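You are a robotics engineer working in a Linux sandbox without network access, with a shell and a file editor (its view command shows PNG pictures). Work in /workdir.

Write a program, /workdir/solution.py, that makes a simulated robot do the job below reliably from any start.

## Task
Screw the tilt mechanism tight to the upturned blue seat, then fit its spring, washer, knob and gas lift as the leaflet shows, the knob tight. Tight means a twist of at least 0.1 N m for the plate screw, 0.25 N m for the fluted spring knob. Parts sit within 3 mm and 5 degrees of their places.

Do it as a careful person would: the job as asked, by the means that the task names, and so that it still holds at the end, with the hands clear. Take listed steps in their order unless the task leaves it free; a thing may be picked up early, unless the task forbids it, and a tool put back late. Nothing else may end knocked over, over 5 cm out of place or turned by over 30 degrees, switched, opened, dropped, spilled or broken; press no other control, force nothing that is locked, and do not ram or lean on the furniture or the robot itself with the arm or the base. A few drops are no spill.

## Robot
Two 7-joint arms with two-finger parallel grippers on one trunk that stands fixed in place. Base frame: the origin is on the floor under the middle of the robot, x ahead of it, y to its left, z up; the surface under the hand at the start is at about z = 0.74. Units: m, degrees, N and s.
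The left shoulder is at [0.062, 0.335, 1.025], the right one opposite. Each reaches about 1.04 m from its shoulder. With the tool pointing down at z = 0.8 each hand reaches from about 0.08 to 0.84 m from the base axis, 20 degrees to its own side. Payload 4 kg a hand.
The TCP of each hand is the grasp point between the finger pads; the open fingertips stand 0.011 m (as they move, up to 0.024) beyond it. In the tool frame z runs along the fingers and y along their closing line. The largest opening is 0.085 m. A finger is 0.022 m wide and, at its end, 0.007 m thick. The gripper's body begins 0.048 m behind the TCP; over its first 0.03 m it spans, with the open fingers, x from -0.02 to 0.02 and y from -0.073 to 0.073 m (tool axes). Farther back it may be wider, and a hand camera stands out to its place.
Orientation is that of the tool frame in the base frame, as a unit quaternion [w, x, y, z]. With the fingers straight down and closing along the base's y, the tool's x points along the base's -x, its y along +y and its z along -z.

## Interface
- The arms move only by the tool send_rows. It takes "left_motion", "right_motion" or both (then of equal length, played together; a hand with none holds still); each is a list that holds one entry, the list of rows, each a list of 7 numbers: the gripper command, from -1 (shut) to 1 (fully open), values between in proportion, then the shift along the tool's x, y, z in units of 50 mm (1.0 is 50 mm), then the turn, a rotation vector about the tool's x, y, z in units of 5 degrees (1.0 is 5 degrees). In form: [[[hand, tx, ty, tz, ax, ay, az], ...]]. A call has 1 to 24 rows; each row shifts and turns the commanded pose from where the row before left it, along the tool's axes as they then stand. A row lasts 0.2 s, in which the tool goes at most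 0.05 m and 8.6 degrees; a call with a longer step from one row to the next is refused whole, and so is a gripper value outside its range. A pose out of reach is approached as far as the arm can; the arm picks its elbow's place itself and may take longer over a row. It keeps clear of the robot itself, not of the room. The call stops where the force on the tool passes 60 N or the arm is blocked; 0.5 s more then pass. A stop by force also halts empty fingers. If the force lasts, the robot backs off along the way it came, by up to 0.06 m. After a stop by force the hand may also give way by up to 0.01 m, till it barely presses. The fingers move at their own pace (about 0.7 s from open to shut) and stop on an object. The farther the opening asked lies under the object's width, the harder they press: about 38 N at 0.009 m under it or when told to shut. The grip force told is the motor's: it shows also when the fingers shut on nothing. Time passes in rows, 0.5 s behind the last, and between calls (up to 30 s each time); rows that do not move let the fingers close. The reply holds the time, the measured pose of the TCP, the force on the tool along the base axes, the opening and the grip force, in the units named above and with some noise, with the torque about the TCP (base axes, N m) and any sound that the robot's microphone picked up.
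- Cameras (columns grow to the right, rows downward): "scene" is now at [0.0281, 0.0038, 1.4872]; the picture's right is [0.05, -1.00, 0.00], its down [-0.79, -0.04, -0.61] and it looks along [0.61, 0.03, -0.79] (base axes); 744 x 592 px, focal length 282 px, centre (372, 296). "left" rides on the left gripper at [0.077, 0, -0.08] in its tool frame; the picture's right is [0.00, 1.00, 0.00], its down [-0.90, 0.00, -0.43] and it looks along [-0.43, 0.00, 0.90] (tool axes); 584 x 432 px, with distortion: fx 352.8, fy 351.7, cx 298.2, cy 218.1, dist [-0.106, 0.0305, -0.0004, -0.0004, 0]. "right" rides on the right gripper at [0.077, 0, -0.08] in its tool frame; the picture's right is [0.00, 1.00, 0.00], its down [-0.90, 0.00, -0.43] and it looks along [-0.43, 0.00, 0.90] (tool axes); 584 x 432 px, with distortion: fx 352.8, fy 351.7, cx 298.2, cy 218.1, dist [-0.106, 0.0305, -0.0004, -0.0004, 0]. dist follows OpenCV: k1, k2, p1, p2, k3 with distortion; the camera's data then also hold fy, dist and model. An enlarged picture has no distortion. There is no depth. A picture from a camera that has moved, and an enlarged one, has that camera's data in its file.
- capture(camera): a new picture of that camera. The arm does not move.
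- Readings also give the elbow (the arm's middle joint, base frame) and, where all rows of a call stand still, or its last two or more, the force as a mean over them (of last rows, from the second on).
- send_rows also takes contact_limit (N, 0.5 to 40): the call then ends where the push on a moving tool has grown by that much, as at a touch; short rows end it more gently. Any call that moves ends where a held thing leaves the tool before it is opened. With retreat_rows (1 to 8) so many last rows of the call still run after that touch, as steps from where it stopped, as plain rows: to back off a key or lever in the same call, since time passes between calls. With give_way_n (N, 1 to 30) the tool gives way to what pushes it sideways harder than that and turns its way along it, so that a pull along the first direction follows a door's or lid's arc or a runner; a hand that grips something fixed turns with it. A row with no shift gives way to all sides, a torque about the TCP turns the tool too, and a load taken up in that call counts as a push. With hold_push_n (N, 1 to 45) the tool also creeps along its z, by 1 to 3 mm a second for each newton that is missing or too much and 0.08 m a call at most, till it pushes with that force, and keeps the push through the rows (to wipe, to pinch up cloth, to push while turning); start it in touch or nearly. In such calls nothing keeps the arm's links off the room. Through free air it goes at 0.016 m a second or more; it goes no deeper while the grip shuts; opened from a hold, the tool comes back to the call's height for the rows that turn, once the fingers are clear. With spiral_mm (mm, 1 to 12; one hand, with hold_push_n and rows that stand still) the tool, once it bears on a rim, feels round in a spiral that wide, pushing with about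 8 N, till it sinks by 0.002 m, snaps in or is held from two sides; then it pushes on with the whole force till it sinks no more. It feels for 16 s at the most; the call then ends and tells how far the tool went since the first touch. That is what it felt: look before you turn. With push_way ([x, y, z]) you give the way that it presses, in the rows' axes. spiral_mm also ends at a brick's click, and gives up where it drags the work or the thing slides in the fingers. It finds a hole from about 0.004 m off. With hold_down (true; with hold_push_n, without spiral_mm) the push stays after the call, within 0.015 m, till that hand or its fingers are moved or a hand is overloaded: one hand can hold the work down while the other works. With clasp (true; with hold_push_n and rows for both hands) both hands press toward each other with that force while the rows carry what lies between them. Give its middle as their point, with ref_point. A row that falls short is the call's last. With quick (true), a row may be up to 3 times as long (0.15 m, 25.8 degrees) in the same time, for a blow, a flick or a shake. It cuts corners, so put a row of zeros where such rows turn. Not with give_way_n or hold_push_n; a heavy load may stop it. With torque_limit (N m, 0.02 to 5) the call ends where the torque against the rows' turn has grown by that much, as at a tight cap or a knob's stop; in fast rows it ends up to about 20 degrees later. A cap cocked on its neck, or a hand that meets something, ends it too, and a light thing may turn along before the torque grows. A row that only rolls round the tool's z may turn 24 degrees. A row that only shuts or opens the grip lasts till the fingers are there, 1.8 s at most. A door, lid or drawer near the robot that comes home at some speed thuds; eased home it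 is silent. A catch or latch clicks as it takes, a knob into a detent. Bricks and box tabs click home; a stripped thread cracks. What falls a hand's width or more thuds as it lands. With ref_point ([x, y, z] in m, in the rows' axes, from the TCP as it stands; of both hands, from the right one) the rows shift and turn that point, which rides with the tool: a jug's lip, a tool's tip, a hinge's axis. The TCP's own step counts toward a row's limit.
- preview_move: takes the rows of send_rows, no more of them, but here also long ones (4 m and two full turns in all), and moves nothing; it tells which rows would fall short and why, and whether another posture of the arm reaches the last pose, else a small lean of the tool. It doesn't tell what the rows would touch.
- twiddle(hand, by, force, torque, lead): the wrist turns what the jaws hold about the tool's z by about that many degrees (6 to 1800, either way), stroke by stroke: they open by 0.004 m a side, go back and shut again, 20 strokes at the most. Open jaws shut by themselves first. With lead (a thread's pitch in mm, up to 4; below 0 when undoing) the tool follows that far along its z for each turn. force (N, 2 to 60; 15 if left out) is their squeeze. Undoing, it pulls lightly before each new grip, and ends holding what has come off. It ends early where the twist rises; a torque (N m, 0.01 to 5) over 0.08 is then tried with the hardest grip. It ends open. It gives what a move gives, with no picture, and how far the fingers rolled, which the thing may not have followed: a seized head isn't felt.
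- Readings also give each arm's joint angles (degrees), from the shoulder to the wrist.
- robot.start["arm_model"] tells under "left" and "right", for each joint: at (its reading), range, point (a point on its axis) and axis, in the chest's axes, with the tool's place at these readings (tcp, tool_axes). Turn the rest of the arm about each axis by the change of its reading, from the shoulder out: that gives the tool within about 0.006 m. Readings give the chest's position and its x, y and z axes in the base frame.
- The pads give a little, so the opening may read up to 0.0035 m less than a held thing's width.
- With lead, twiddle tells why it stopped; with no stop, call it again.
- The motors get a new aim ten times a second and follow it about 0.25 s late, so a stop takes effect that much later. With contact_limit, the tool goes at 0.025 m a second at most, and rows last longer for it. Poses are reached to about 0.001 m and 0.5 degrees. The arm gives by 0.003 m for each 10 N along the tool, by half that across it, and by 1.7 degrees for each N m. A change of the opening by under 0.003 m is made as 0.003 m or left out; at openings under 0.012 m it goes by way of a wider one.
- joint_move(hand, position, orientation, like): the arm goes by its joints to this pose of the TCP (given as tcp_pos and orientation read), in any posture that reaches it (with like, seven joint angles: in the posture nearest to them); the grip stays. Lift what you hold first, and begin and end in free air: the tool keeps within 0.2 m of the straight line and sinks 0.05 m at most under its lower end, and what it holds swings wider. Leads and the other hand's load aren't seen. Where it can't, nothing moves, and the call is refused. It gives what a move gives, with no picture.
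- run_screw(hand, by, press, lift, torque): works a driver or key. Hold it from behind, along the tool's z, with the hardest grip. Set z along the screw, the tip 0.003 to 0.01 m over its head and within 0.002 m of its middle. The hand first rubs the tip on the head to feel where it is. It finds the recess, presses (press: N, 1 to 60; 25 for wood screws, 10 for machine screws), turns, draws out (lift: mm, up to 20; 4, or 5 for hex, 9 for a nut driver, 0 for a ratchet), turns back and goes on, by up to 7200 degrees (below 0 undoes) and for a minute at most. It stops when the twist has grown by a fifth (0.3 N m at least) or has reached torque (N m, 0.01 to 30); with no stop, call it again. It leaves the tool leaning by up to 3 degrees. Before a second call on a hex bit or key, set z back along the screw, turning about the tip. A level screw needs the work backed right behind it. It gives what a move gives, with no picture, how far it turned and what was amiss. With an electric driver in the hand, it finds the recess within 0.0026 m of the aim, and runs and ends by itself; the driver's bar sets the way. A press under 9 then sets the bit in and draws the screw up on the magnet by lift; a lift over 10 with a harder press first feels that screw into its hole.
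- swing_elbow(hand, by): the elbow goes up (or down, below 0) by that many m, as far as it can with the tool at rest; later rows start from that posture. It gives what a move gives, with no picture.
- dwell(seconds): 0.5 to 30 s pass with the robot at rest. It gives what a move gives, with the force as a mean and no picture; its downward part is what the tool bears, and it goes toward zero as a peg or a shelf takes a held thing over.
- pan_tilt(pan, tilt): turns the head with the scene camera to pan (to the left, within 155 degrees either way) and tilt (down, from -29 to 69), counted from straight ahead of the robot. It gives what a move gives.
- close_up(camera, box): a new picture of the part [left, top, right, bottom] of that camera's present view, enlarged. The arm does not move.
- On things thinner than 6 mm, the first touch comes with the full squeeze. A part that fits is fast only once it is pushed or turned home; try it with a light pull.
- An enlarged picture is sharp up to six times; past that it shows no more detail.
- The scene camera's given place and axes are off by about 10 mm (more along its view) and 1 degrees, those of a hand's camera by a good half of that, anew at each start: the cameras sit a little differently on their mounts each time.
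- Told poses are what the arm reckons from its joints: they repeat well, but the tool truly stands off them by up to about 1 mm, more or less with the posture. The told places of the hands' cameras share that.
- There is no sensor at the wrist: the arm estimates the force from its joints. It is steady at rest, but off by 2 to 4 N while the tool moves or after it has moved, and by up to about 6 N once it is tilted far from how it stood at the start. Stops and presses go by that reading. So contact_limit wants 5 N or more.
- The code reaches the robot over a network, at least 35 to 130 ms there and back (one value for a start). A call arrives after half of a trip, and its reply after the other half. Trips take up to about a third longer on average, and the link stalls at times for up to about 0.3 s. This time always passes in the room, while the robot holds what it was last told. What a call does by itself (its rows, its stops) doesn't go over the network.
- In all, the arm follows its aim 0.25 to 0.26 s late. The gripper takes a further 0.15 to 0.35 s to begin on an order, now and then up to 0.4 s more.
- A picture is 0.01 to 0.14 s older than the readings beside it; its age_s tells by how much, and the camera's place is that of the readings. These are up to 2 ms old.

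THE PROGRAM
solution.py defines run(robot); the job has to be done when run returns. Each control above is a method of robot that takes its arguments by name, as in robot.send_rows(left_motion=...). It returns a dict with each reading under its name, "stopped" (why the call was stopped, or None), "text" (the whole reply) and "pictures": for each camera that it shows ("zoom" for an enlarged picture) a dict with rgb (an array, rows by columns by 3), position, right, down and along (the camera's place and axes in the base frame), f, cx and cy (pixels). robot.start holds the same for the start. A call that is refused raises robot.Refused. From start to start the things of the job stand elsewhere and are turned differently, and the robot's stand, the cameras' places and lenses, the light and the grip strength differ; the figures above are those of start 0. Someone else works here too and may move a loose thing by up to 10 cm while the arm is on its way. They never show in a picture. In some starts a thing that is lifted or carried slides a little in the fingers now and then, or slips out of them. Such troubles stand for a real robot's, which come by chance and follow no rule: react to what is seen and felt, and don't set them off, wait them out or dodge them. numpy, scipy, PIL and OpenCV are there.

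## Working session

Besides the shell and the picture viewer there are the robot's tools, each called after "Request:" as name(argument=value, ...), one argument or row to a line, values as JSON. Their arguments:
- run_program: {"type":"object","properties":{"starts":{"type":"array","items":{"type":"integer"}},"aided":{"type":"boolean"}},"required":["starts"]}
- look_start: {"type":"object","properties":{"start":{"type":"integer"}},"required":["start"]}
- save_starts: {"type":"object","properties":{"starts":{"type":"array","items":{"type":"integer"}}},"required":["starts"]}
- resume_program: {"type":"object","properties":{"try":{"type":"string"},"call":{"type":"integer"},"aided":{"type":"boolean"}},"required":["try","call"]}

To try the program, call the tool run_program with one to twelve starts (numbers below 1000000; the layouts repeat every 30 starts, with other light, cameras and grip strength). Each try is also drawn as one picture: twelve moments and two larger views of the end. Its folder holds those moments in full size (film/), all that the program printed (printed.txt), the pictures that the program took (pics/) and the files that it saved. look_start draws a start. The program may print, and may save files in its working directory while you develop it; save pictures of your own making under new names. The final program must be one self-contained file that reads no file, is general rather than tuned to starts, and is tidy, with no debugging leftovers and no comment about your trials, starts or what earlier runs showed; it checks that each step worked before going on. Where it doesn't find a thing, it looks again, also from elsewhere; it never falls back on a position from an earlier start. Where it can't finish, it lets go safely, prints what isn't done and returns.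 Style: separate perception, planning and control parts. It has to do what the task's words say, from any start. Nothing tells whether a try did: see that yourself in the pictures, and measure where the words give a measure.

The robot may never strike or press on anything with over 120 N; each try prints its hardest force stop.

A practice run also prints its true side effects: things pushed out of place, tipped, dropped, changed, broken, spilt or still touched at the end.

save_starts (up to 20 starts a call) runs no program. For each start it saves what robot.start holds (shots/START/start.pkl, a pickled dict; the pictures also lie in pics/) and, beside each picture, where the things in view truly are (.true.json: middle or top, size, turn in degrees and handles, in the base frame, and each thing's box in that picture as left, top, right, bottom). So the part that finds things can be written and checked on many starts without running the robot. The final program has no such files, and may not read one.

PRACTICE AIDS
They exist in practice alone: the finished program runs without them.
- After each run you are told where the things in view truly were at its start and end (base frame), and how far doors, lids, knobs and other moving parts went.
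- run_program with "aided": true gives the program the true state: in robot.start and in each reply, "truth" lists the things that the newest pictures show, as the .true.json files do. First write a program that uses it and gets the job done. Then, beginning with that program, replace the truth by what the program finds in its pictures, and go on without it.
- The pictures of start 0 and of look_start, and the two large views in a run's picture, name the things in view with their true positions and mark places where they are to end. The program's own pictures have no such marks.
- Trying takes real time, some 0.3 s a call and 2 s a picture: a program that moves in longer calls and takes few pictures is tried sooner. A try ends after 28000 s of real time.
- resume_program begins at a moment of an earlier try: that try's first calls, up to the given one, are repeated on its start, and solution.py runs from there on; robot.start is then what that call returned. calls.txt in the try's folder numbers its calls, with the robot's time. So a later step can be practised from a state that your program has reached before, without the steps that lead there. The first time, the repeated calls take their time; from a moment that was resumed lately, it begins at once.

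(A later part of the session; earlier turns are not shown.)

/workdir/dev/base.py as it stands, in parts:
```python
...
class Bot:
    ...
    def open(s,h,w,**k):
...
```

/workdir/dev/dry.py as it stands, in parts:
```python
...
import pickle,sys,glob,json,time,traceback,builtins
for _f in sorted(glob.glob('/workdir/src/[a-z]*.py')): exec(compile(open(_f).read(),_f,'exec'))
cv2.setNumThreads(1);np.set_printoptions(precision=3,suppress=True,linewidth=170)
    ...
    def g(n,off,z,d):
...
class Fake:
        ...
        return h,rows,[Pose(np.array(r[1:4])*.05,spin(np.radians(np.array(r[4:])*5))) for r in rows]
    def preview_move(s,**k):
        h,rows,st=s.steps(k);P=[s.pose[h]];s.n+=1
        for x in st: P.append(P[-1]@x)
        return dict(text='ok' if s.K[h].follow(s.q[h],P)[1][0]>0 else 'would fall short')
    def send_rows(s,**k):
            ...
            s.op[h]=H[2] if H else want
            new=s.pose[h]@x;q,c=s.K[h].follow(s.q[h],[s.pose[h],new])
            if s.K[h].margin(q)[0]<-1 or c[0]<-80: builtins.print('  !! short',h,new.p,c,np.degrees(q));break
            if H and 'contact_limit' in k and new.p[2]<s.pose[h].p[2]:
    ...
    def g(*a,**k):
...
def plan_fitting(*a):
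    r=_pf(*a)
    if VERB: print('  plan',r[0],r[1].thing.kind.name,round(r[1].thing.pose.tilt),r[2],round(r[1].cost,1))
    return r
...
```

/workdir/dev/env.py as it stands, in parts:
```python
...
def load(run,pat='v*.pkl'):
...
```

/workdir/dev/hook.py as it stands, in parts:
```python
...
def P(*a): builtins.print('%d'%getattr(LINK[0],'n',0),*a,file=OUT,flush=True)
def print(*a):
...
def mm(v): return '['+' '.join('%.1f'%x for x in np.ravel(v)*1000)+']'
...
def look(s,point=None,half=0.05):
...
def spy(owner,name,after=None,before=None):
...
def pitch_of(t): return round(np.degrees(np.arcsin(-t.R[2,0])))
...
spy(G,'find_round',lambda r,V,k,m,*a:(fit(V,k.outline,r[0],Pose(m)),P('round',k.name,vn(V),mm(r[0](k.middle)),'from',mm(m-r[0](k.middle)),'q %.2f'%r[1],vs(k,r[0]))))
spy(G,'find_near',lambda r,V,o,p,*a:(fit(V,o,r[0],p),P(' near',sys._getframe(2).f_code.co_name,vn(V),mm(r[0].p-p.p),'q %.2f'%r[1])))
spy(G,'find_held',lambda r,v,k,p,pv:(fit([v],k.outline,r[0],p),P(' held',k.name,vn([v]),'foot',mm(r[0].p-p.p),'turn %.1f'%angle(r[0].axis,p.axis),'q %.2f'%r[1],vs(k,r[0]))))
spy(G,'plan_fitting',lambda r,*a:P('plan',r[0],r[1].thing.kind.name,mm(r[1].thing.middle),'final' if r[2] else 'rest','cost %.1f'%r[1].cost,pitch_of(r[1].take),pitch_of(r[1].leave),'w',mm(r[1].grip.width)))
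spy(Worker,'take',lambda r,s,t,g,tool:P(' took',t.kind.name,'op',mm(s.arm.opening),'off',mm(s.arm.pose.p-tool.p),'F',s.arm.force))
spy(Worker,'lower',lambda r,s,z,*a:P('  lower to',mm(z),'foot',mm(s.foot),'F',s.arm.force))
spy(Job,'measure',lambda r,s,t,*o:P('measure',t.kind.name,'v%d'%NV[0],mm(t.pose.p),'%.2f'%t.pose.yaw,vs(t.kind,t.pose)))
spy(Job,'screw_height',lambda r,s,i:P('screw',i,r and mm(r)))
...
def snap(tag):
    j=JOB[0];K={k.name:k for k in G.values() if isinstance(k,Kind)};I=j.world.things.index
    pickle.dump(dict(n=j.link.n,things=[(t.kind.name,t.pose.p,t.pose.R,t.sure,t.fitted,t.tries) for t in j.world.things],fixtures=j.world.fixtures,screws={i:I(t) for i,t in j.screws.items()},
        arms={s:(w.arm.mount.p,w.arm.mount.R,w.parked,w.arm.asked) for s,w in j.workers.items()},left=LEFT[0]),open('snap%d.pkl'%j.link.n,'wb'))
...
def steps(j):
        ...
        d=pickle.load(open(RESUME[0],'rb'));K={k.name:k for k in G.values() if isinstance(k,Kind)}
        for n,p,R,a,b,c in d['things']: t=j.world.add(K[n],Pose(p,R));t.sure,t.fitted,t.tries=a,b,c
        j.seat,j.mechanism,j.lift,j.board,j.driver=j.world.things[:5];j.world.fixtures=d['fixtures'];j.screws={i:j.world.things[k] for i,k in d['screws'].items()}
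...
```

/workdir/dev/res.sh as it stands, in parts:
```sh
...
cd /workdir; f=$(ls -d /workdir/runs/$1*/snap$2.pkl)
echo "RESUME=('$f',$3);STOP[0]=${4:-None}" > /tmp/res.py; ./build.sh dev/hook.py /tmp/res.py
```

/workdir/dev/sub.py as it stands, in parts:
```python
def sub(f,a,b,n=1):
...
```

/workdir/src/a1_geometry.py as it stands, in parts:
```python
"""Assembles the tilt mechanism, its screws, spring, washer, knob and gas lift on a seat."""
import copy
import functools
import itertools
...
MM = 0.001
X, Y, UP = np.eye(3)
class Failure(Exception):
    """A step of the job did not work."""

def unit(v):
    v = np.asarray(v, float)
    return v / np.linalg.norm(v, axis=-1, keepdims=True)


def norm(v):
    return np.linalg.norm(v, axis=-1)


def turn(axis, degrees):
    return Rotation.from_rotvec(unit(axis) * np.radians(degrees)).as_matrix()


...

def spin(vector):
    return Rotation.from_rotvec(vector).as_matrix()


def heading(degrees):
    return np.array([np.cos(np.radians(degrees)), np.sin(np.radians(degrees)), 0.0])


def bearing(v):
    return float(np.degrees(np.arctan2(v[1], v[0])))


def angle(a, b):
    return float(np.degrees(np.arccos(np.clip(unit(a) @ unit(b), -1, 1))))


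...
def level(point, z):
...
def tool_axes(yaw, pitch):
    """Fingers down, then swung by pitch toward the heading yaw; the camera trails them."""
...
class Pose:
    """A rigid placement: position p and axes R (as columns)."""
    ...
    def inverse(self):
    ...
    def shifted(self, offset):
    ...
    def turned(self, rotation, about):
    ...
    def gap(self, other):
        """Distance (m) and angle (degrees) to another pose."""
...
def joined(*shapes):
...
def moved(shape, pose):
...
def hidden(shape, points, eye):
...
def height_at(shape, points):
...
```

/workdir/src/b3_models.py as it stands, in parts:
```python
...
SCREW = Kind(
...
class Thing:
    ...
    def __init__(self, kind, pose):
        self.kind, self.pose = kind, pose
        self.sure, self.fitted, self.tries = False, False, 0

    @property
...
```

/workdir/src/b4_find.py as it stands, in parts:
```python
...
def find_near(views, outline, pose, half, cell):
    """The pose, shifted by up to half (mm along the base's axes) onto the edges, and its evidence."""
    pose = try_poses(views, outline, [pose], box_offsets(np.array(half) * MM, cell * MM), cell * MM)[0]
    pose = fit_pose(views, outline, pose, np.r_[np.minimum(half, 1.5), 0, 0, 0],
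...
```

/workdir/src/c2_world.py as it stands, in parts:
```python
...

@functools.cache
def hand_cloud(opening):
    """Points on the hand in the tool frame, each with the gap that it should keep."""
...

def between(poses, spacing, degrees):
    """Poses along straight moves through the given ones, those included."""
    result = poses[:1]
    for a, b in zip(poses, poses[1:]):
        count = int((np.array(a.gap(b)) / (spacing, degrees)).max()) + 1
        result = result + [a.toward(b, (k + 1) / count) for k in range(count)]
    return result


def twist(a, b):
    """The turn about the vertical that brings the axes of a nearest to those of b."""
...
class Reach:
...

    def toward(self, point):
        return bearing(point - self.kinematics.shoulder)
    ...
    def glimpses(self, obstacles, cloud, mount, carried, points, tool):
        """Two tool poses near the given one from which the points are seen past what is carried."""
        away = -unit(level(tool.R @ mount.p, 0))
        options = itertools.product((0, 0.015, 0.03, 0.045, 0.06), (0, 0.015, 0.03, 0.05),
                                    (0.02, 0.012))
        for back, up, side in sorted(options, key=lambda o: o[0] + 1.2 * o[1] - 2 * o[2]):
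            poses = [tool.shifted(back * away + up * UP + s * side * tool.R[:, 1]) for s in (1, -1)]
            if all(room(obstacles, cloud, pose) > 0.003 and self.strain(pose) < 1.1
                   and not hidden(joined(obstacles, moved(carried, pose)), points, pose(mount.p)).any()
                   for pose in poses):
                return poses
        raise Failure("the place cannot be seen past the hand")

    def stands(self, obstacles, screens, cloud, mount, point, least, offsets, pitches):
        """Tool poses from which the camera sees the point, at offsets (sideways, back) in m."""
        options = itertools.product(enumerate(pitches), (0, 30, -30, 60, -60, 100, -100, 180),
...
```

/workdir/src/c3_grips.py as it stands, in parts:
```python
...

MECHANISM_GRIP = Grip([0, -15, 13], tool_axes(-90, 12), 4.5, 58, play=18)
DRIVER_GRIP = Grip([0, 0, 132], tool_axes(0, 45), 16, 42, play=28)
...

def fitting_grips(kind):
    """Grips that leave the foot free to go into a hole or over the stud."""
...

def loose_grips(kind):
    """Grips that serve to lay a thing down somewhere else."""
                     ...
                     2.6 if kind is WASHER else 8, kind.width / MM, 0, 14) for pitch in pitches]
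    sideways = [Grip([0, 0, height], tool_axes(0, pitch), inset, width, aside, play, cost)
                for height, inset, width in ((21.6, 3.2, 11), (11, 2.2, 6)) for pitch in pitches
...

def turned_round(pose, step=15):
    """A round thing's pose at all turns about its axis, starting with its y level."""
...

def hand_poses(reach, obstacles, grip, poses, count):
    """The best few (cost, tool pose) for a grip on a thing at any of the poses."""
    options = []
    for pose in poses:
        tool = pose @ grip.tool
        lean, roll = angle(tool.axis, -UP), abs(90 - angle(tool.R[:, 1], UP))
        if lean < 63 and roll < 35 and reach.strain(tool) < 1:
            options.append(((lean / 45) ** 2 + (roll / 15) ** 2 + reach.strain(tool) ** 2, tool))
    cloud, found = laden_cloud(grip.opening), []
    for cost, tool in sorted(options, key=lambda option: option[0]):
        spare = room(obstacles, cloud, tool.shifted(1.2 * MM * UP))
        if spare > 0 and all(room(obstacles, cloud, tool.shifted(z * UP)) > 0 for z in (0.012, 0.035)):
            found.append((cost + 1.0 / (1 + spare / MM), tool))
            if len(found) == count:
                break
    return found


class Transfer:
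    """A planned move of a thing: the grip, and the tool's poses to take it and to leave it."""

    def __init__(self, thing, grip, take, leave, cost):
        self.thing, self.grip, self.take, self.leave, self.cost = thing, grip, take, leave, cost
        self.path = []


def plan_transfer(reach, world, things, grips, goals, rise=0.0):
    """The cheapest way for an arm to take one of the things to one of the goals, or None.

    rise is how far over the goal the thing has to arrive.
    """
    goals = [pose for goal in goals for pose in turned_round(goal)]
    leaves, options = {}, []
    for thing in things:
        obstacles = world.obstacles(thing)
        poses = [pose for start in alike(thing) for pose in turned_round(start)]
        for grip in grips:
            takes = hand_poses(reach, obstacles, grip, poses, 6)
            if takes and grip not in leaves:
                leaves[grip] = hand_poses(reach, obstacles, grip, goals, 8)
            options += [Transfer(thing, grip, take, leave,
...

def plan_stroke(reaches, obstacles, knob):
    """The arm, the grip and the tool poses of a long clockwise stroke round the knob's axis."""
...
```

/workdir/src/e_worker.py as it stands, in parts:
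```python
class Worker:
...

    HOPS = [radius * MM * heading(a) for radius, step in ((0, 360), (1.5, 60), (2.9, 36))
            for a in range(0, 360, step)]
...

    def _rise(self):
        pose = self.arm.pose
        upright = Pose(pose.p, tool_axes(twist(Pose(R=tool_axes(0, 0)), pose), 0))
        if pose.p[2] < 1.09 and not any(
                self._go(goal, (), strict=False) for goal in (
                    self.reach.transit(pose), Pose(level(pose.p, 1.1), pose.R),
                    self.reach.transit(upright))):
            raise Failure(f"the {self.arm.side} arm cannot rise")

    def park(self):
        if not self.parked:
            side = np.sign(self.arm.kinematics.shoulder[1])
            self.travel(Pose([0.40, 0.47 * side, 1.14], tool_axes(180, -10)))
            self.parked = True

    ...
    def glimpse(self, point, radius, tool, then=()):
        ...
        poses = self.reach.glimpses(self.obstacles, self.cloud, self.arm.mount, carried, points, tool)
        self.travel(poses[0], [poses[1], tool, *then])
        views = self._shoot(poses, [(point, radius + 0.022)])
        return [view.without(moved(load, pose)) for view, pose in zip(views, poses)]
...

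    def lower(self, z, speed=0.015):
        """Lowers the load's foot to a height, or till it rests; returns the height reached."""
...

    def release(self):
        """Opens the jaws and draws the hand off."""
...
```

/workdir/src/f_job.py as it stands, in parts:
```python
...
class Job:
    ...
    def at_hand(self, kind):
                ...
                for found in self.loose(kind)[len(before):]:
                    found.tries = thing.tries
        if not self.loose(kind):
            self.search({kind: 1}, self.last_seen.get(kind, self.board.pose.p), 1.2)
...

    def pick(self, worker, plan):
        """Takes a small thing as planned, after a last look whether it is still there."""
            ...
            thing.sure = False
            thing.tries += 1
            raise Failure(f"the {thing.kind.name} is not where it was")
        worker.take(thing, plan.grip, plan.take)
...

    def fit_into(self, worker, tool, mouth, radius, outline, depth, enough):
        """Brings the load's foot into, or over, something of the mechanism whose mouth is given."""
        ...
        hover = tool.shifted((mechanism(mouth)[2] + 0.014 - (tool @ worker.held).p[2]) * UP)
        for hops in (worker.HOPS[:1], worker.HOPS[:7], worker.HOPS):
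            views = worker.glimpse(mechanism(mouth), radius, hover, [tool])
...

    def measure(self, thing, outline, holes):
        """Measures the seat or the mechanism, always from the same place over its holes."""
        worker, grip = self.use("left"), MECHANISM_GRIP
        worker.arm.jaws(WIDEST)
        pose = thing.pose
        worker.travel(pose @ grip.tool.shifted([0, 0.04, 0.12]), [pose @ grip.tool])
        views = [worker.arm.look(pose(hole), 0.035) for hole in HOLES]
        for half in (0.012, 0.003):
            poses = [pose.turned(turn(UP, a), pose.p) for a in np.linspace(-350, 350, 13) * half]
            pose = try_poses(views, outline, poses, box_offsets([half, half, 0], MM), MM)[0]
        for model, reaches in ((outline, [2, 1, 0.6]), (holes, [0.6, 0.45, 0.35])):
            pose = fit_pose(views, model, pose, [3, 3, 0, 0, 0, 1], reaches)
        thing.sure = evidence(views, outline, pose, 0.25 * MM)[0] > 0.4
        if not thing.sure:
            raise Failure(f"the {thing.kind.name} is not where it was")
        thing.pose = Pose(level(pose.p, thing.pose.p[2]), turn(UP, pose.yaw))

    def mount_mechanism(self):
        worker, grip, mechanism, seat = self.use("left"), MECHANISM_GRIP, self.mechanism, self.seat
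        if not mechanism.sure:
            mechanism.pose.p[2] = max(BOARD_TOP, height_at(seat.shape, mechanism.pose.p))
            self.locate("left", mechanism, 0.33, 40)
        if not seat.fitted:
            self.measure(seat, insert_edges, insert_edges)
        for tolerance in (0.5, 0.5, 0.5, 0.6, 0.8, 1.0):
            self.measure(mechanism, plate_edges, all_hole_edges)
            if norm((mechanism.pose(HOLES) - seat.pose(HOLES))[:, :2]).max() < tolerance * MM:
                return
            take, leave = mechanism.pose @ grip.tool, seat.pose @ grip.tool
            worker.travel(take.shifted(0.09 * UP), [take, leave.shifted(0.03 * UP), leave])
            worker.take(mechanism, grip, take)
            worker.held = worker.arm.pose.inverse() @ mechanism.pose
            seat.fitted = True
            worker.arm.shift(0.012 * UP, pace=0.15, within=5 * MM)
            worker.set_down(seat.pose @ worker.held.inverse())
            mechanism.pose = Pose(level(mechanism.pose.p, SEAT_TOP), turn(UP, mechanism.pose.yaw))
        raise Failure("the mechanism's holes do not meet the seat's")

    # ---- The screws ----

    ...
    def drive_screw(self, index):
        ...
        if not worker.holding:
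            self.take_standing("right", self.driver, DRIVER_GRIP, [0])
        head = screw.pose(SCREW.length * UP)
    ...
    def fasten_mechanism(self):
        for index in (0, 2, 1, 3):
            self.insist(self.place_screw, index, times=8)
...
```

```bash
cd /workdir && python3 - <<'E'
exec(open('dev/sub.py').read())
def between(f,a,b,new):
    f='/workdir/'+f;s=open(f).read();i=s.index(a);j=s.index(b,i) if b else len(s);open(f,'w').write(s[:i]+new+s[j:])
open('dev/sub.py','a').write('''def between(f,a,b,new):
    f='/workdir/'+f;s=open(f).read();i=s.index(a);j=s.index(b,i) if b else len(s);open(f,'w').write(s[:i]+new+s[j:])
''')
between('src/a1_geometry.py','def turn(axis','def heading','''def spin(vector):
    return cv2.Rodrigues(np.array(vector, float))[0]


def turn(axis, degrees):
    return spin(unit(axis) * np.radians(degrees))


def rotvec(matrix):
    if np.ndim(matrix) == 2 and 1e-7 < 3 - np.trace(matrix) < 3.9:
        return cv2.Rodrigues(np.array(matrix, float))[0].ravel()
    return Rotation.from_matrix(matrix).as_rotvec()


''')
sub('src/a1_geometry.py','''def unit(v):
    v = np.asarray(v, float)
    return v / np.linalg.norm(v, axis=-1, keepdims=True)


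def norm(v):
    return np.linalg.norm(v, axis=-1)
''','''def norm(v):
    return np.sqrt(np.einsum("...i,...i->...", v, v))


def unit(v):
    return np.asarray(v, float) / norm(v)[..., None]
''')
between('src/c2_world.py','def between(poses','def twist','''def between(poses, spacing, degrees):
    """Poses along straight moves through the given ones, those included."""
    yield poses[0]
    for a, b in zip(poses, poses[1:]):
        count = int((np.array(a.gap(b)) / (spacing, degrees)).max()) + 1
        yield from (a.toward(b, (k + 1) / count) for k in range(count))


''')
sub('src/c2_world.py','''    def toward(self, point):''','''    def attains(self, pose, rise):
        """Whether the arm can come from high up to over the pose, and down to it."""
        return self.posture_for([self.transit(pose), pose.shifted(rise * UP), pose]) is not None

    def toward(self, point):''')
between('src/c2_world.py','        away = -unit(level(tool.R @ mount.p, 0))','    def stands','''        away = -unit(level(tool.R @ mount.p, 0))
        options = itertools.product((0, 0.015, 0.03, 0.045, 0.06), (0, 0.015, 0.03, 0.05),
                                    ((20, -20), (12, -12), (35, 5), (-35, -5), (32, -32)))
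        for back, up, sides in sorted(options, key=lambda o: o[0] + 1.2 * o[1]
                                      + MM * norm(np.subtract(o[2], (20, -20)))):
            poses = [tool.shifted(back * away + up * UP + side * MM * tool.R[:, 1]) for side in sides]
            if all(room(obstacles, cloud, pose) > 0.003 and self.strain(pose) < 1.05
                   and not hidden(joined(obstacles, moved(carried, pose)), points, pose(mount.p)).any()
                   for pose in poses):
                return poses
        return []

''')
between('src/c3_grips.py','MECHANISM_GRIP =','DRIVER_GRIP','''MECHANISM_GRIPS = [Grip([0, -15, 13], tool_axes(-90, pitch), 4.5, 58, play=18, cost=pitch / 60)
                   for pitch in (12, 19, 26)]
''')
between('src/c3_grips.py','    sideways = [Grip(','def turned_round','''    sideways = [Grip([0, 0, height], turn(X, skew) @ tool_axes(0, pitch), inset, width, aside, play,
                     cost + abs(skew) / 15)
                for height, inset, width in ((21.6, 3.2, 11), (10, 2.2, 6)) for pitch in pitches
                for aside in (0, 7.5, -7.5) for play, cost in ((10, 0), (5, 0.5))
                for skew in ((0, 20, -20) if abs(pitch) in (75, 90) else (0,))]
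    lengthwise = [Grip([0, 0, 12], turn(X, roll) @ tool_axes(yaw + skew, 0), 3.4, 24.5, aside, 7,
                       1.5 + abs(skew) / 15 + abs(aside) / 10)
                  for roll in (81, 100, 62) for yaw in (0, 180) for skew in (0, 16, -16)
                  for aside in (0, 6, -6, 8.5, -8.5)]
    return lengthwise + [grip for grip in sideways if room(
        kind.shape, laden_cloud(grip.opening), grip.tool) > MM and (grip.width > 0.01 or room(
            kind.shape, laden_cloud(grip.width + 3 * MM), grip.tool) > 0)]


''')
sub('src/c3_grips.py','def loose_grips(kind):','@functools.cache\ndef loose_grips(kind):')
sub('src/c3_grips.py','def fitting_grips(kind):','@functools.cache\ndef fitting_grips(kind):')
between('src/c3_grips.py','def hand_poses(','def plan_stroke','''def hand_poses(reach, obstacles, grip, poses, count):
    """The best few (cost, tool pose) for a grip on a thing at any of the poses."""
    axes = np.array([pose.R for pose in poses]) @ grip.tool.R
    leans, rolls = np.degrees([np.arccos(np.clip(-axes[:, 2, 2], -1, 1)),
                               np.arcsin(np.clip(np.abs(axes[:, 2, 1]), 0, 1))])
    options = []
    for k in np.flatnonzero((leans < 63) & (rolls < 35)):
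        tool = poses[k] @ grip.tool
        strain = reach.strain(tool)
        if strain < 1:
            options.append((grip.cost / 2 + (leans[k] / 45) ** 2 + (rolls[k] / 15) ** 2 + strain ** 2,
                            tool))
    cloud, found = laden_cloud(grip.opening), []
    for cost, tool in sorted(options, key=lambda option: option[0]):
        spare = room(obstacles, cloud, tool.shifted(1.2 * MM * UP))
        if spare > 0 and all(room(obstacles, cloud, tool.shifted(z * UP)) > 0 for z in (0.012, 0.035)):
            found.append((cost + 1.5 / (1 + spare / MM), tool))
            if len(found) == count:
                break
    return found


Transfer = collections.namedtuple("Transfer", "cost side thing grip take leave")


def plan_transfer(reaches, world, things, grips, goals, rise, limit=np.inf):
    """The cheapest way to take one of the things to one of the goals, or None.

    rise is how far over the goal the thing has to arrive. Grips that have failed cost more.
    """
    leaves, options = {}, []
    for (side, reach), thing in itertools.product(reaches.items(), things):
        obstacles = world.obstacles(thing)
        poses = [pose for start in alike(thing) for pose in turned_round(start)]
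        for grip in grips:
            takes = hand_poses(reach, obstacles, grip, poses, 4)
            if takes and (side, grip) not in leaves:
                leaves[side, grip] = hand_poses(reach, obstacles, grip, goals, 6)
            doubt = 0.4 * len(thing.failed) + 1.5 * thing.failed.count(grip)
            options += [Transfer(doubt + first + second + abs(twist(take, leave)) / 300,
                                 side, thing, grip, take, leave)
                        for first, take in takes for second, leave in leaves[side, grip]]
    attains = functools.cache(lambda side, pose, rise: reaches[side].attains(pose, rise))
    for option in sorted(options, key=lambda option: option.cost):
        if (option.cost < limit and attains(option.side, option.take, 0.035)
                and attains(option.side, option.leave, rise)):
            return option
    return None


def resting_poses(reach, world, thing):
    """Poses at free spots from which a thing is easily taken up again."""
    kind, poses = thing.kind, []
    tilt = 90 if kind is not SCREW else np.clip(thing.pose.tilt - 55, 81, None)
    for spot in world.free_spots(thing):
        if kind is not SCREW and thing.pose.tilt < 120:
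            poses += turned_round(Pose(spot))
            continue
        for yaw in (0, 35, -35):
            pose = leaning(kind, spot, turn(UP, reach.toward(spot) + 180 + yaw) @ turn(Y, tilt) @ UP)
            poses += turned_round(pose.shifted((spot[2] + MM - pose(kind.skin)[:, 2].min()) * UP))
    return poses


def plan_fitting(reaches, world, things, goal, rise):
    """The next move toward having one of the things at the goal, and whether it ends there.

    A thing that cannot go there directly is first laid down where it can be taken better.
    """
    kind = things[0].kind
    direct = plan_transfer(reaches, world, things, fitting_grips(kind), turned_round(goal), rise)
    if direct and direct.cost < 4.5 + direct.thing.moves:
        return direct, True
    plans = [plan_transfer(reaches, world, [thing], loose_grips(kind) + fitting_grips(kind),
                           resting_poses(reaches["right"], world, thing), 0.012)
             for thing in things if thing.moves <= min(other.moves for other in things) + 1]
    if any(plans):
        return min(filter(None, plans), key=lambda plan: plan.cost + plan.thing.moves), False
    if direct:
        return direct, True
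    raise Failure(f"no way was found to take the {kind.name}")


def plan_turn(reach, obstacles, grip, pose, rise, turns=None):
    """The easiest tool pose for a grip on an upright thing that may face any way."""
    for _, tool in hand_poses(reach, obstacles, grip, turns or turned_round(pose), 8):
        if reach.attains(tool, rise):
            return tool
    raise Failure("the place is out of reach")


''')
sub('src/a1_geometry.py','import copy\n','import collections\nimport copy\n')
sub('src/b3_models.py','''        self.sure, self.fitted, self.tries = False, False, 0
''','''        self.sure = self.fitted = False
        self.failed, self.moves = [], 0
''')
# ---- worker
sub('src/e_worker.py','((0, 360), (1.5, 60), (2.9, 36))','((0, 360), (1.7, 60), (3.2, 30))')
between('src/e_worker.py','    def _rise(self):','    def park','''    def _rise(self):
        pose = self.arm.pose
        if pose.p[2] > 1.09:
            return
        upright = Pose(pose.p, tool_axes(twist(Pose(R=tool_axes(0, 0)), pose), 0))
        goals = [self.reach.transit(pose), Pose(level(pose.p, 1.1), pose.R), self.reach.transit(upright)]
        if not any(self._go(goal, (), strict=False) for goal in goals):
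            for _ in range(3):
                pose = self.arm.pose
                self.arm.send(self.arm.rows([Pose(level(pose.p, 1.1), pose.R)], 0.5), contact_limit=20)
            if self.arm.pose.p[2] < 1.03:
                raise Failure(f"the {self.arm.side} arm cannot rise")

''')
sub('src/e_worker.py','''        self.travel(poses[0], [poses[1], tool, *then])
''','''        self.travel([*poses, tool][0], [*poses[1:], tool, *then])
''')
sub('src/e_worker.py','''        thing.tries += 1
''','''        thing.failed.append(grip)
''')
between('src/e_worker.py','    def lower(self','    def release','''    def lower(self, z, speed=0.012):
        """Lowers the load's foot to a height, or till it rests; returns the height reached."""
        for limit in (5.0, 6.0):
            before = self.foot[2]
            if before - z < MM or not self.arm.feel((z - before) * UP, limit, speed):
                break
        if not self.holding:
            raise Failure(f"the {self.load.kind.name} has left the fingers")
        return self.foot[2]

    def insert(self, mouth, depth, enough, hops):
        """Taps for a way in round the mouth; tells whether the foot went in far enough."""
        clear = mouth[2] + 2.5 * MM
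        for hop in hops:
            if self.foot[2] < clear - MM:
                self.arm.shift((clear - self.foot[2]) * UP, pace=0.2)
            self.arm.move(self.tool_for(level(mouth + hop, clear)), pace=0.25, within=0.6 * MM)
            self.arm.feel((mouth[2] - 0.007 - self.foot[2]) * UP, 5.0, 0.004)
            if self.foot[2] < mouth[2] - 0.005 and self.lower(mouth[2] - depth) < mouth[2] - enough:
                return True
            clear = np.clip(self.foot[2] + 2.0 * MM, clear, mouth[2] + 0.006)
        self.arm.shift((mouth[2] + 0.012 - self.foot[2]) * UP, pace=0.2)
        return False

''')
sub('src/e_worker.py','''        for limit in (5.0, 6.0):
            before = self.foot[2]
            if before - z < MM or not self.arm.feel((z - before) * UP, limit, speed):
                break
''','''        for limit, share in ((5.0, 1.0), (6.0, 0.5)):
            way = (z - self.foot[2]) * UP
            if way[2] > -MM or not self.arm.feel(way, limit, share * speed):
                break
''')
sub('src/b4_find.py','''    pose = try_poses(views, outline, [pose], box_offsets(np.array(half)''','''    if not views:
        return pose, 0.0
    pose = try_poses(views, outline, [pose], box_offsets(np.array(half)''')
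# ---- job
sub('src/f_job.py','''                    found.tries = thing.tries
''','''                    found.failed, found.moves = thing.failed, thing.moves
''')
between('src/f_job.py','    def pick(self','    def fit_into','''    def pick(self, plan):
        """Takes a small thing as planned, after a last look whether it is still there."""
        worker, thing = self.use(plan.side), plan.thing
        worker.arm.jaws(max(plan.grip.opening, 0.04))
        worker.travel(plan.take.shifted(0.035 * UP), [plan.take])
        view = worker.arm.look(thing.middle, thing.kind.radius + 0.015)
        pose, merit = find_near([view], thing.kind.outline, thing.pose, [3, 3, 0.5], 0.8)
        if None not in thing.failed and (merit < 0.2 or norm(pose.p - thing.pose.p) > 3.5 * MM):
            thing.sure = False
            thing.failed.append(None)
            raise Failure(f"the {thing.kind.name} is not where it was")
        worker.take(thing, plan.grip, plan.take)
        worker.arm.shift(0.02 * UP, pace=0.25)
        return worker

    def fetch(self, kind, goal, rise):
        """Has one of the arms hold a thing ready for the goal; returns its worker and its plan."""
        for _ in range(8):
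            plan, final = plan_fitting(self.reaches, self.world, self.at_hand(kind), goal, rise)
            worker = self.pick(plan)
            if final:
                return worker, plan
            worker.set_down(plan.leave)
            plan.thing.failed.clear()
            plan.thing.moves += 1
        raise Failure(f"the {kind.name} does not come to lie well")

''')
between('src/f_job.py','    def measure(self','    # ---- The screws','''    def measure(self, thing, outline, holes):
        """Measures the seat or the mechanism from straight over its two near holes."""
        worker, pose = self.use("left"), thing.pose
        views = [view for hole in pose(HOLES[2:])
                 for view in worker.survey(hole, 0.17, [(0, 0)], [(hole, 0.03)], (-25, -35, -15), thing)]
        for half in (0.012, 0.003):
            poses = [pose.turned(turn(UP, a), pose.p) for a in np.linspace(-350, 350, 13) * half]
            pose = try_poses(views, outline, poses, box_offsets([half, half, 0], MM), MM)[0]
        for model, reaches in ((outline, [2, 1, 0.6]), (holes, [0.6, 0.45, 0.35])):
            pose = fit_pose(views, model, pose, [3, 3, 0, 0, 0, 1], reaches)
        thing.sure = evidence(views, outline, pose, 0.25 * MM)[0] > 0.4
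        if not thing.sure:
            raise Failure(f"the {thing.kind.name} is not where it was")
        thing.pose = Pose(level(pose.p, thing.pose.p[2]), turn(UP, pose.yaw))

    def mount_mechanism(self):
        worker, mechanism, seat = self.use("left"), self.mechanism, self.seat
        if not mechanism.sure:
            mechanism.pose.p[2] = max(BOARD_TOP, height_at(seat.shape, mechanism.pose.p))
            self.locate("left", mechanism, 0.33, 40)
        if not seat.fitted:
            self.measure(seat, insert_edges, insert_edges)
        for tolerance in (0.6, 0.6, 0.7, 0.8, 0.9, 1.0):
            self.measure(mechanism, plate_edges, all_hole_edges)
            if norm((mechanism.pose(HOLES) - seat.pose(HOLES))[:, :2]).max() < tolerance * MM:
                return
            grip = min(MECHANISM_GRIPS, key=lambda g: g.cost + worker.reach.strain(seat.pose @ g.tool))
            take, leave = mechanism.pose @ grip.tool, seat.pose @ grip.tool
            worker.travel(take.shifted(0.09 * UP), [take, leave.shifted(0.03 * UP), leave])
            worker.take(mechanism, grip, take)
            worker.held = worker.arm.pose.inverse() @ mechanism.pose
            seat.fitted = True
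            worker.arm.shift(0.012 * UP, pace=0.15, within=5 * MM)
            worker.set_down(seat.pose @ worker.held.inverse())
            mechanism.pose = Pose(level(mechanism.pose.p, SEAT_TOP), turn(UP, mechanism.pose.yaw))
        raise Failure("the mechanism's holes do not meet the seat's")

''')
sub('src/f_job.py','for index in (0, 2, 1, 3):','for index in (3, 0, 1, 2):')
sub('src/f_job.py','for hops in (worker.HOPS[:1], worker.HOPS[:7], worker.HOPS):','for hops in (worker.HOPS[:1], worker.HOPS[:7], worker.HOPS[:7], worker.HOPS):')
sub('dev/hook.py',"P('plan',r[0],r[1].thing.kind.name,mm(r[1].thing.middle),'final' if r[2] else 'rest','cost %.1f'%r[1].cost,pitch_of(r[1].take),pitch_of(r[1].leave),'w',mm(r[1].grip.width))","P('plan',r[0].side,r[0].thing.kind.name,mm(r[0].thing.middle),'final' if r[1] else 'rest','cost %.1f'%r[0].cost,pitch_of(r[0].take),pitch_of(r[0].leave),'w',mm(r[0].grip.width))")
sub('dev/hook.py','t.fitted,t.tries) for','t.fitted,t.moves) for')
sub('dev/hook.py','t.fitted,t.tries=','t.fitted,t.moves=')
sub('dev/hook.py',"spy(G,'find_near',lambda r,V,o,p,*a:(fit","spy(G,'find_near',lambda r,V,o,p,*a:P(' near: no views') if not V else (fit")
sub('dev/hook.py',"spy(Job,'measure'","spy(Worker,'insert',lambda r,s,m,d,e,h:P('  insert',r,'taps',TAPS.pop('n',0),TAPS.pop('z',''),'foot-mouth',mm(s.foot-m)),lambda s,m,*a:TAPS.update(n=0,z='',m=m,w=s))\nTAPS={}\nspy(Arm,'feel',lambda r,s,o,l=6,v=0:TAPS.update(n=TAPS['n']+1,z=TAPS['z']+' %.1f'%((TAPS['w'].foot-TAPS['m'])[2]*1000)) if 'n' in TAPS and v==0.004 else 0)\nspy(Job,'measure'")
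sub('dev/dry.py',"print('  plan',r[0],r[1].thing.kind.name,round(r[1].thing.pose.tilt),r[2],round(r[1].cost,1))","print('  plan',r[0].side,r[0].thing.kind.name,round(r[0].thing.pose.tilt),r[1],round(r[0].cost,1),'w',round(r[0].grip.width*1000))")
sub('dev/dry.py',"return dict(text='ok' if s.K[h].follow(s.q[h],P)[1][0]>0 else 'would fall short')","return dict(text='ok' if s.follow(h,s.q[h],P)[1] else 'would fall short')")
sub('dev/dry.py',"""q,c=s.K[h].follow(s.q[h],[s.pose[h],new])
            if s.K[h].margin(q)[0]<-1 or c[0]<-80: builtins.print('  !! short',h,new.p,c,np.degrees(q));break""","""q,c=s.follow(h,s.q[h],[s.pose[h],new])
            if not c: builtins.print('  !! short',h,new.p,np.degrees(q));break""")
sub('dev/dry.py',"    def preview_move","""    def follow(s,h,q,P):
        K=s.K[h]
        for pose in list(between(P,.03,6))[1:]:
            for it in range(25):
                near=np.minimum(q-K.low,K.high-q)[0];q,e=K.step(q,pose.p,pose.R[None],freedom=np.where(near<.05,.02,1)*(JOINT_FREEDOM if it<3 else 1));q=np.clip(q,K.low,K.high)
                if e[0]<3e-4: break
            if e[0]>3e-3: return q,False
        return q,True
    def preview_move""")
E
cat > dev/dryall.sh <<'E'
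#!/bin/bash
cd /workdir; rm -f /tmp/dry/*; L=${@:-0 1 2 3 4 5 6 7 8 9 10 11 12 13 15 16 17 18 19 20 21 22 23 24 25 26 27 28 29}
echo $L | tr ' ' '\n' | xargs -P2 -I{} sh -c 'timeout 200 python3 dev/dry.py {} -v > /tmp/dry/{}.txt 2>&1'
cd /tmp/dry; for f in $(ls | sort -n); do grep -v "Done\|plan \|^  File\|^    [a-z~^]" $f | cut -c1-150 | awk '!s[substr($0,1,40)]++' | head -4; done
E
chmod +x dev/dryall.sh; time dev/dryall.sh
```

```text
0 END pics 127 joint moves 11 [t=795 n=757 cpu=22]
1 END pics 119 joint moves 14 [t=717 n=694 cpu=17]
   travel failed in glimpse tighten_knob the right arm finds no way from [ 0.646 -0.02   0.953] [ 0.224  0.129 -0.966] [[   3.   55.  -62.   63. -127.
2 Mishap: the right arm finds no way. [t=537 n=543 cpu=12]
2 Gave up: the right arm finds no way. Not done: tightening the knob; fitting the gas lift. [t=538 n=545 cpu=12]
2 END pics 103 joint moves 5 [t=547 n=551 cpu=12]
   travel failed in glimpse tighten_knob the right arm finds no way from [ 0.642 -0.015  0.949] [ 0.692 -0.399 -0.602] [[  35.   51.  -30.   75.   80.
3 Mishap: the right arm finds no way. [t=573 n=560 cpu=15]
3 Gave up: the right arm finds no way. Not done: tightening the knob; fitting the gas lift. [t=574 n=562 cpu=15]
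3 END pics 107 joint moves 11 [t=578 n=565 cpu=15]
4 END pics 115 joint moves 11 [t=679 n=641 cpu=16]
5 END pics 115 joint moves 18 [t=768 n=706 cpu=21]
6 END pics 131 joint moves 18 [t=786 n=737 cpu=23]
7 END pics 119 joint moves 5 [t=674 n=676 cpu=19]
8 END pics 107 joint moves 7 [t=623 n=595 cpu=12]
9 Mishap: the driver does not go back into its block. [t=586 n=568 cpu=15]
9 END pics 113 joint moves 11 [t=824 n=767 cpu=19]
10 END pics 127 joint moves 17 [t=721 n=695 cpu=23]
11 END pics 115 joint moves 16 [t=742 n=680 cpu=19]
12 END pics 115 joint moves 14 [t=684 n=642 cpu=15]
13 END pics 127 joint moves 13 [t=789 n=736 cpu=26]
15 Mishap: the driver does not go back into its block. [t=635 n=627 cpu=24]
15 END pics 123 joint moves 9 [t=868 n=819 cpu=28]
16 END pics 123 joint moves 11 [t=750 n=704 cpu=24]
17 END pics 111 joint moves 12 [t=675 n=629 cpu=13]
18 END pics 119 joint moves 15 [t=752 n=699 cpu=21]
19 END pics 119 joint moves 16 [t=758 n=702 cpu=18]
20 END pics 123 joint moves 12 [t=771 n=746 cpu=22]
21 END pics 111 joint moves 10 [t=693 n=639 cpu=15]
   travel failed in glimpse tighten_knob the right arm finds no way from [ 0.646 -0.02   0.953] [ 0.224  0.129 -0.966] [[   3.   55.  -61.   63. -128.
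22 Mishap: the right arm finds no way. [t=543 n=541 cpu=14]
22 Gave up: the right arm finds no way. Not done: tightening the knob; fitting the gas lift. [t=544 n=543 cpu=14]
22 END pics 99 joint moves 8 [t=553 n=549 cpu=15]
23 END pics 135 joint moves 12 [t=766 n=747 cpu=22]
24 END pics 127 joint moves 14 [t=777 n=739 cpu=26]
25 END pics 111 joint moves 11 [t=710 n=659 cpu=20]
26 END pics 119 joint moves 8 [t=703 n=683 cpu=20]
27 END pics 111 joint moves 14 [t=680 n=633 cpu=15]
28 END pics 127 joint moves 9 [t=771 n=731 cpu=25]
29 END pics 117 joint moves 13 [t=705 n=671 cpu=16]
real	4m53.350s
user	9m34.373s
sys	0m1.703s
```

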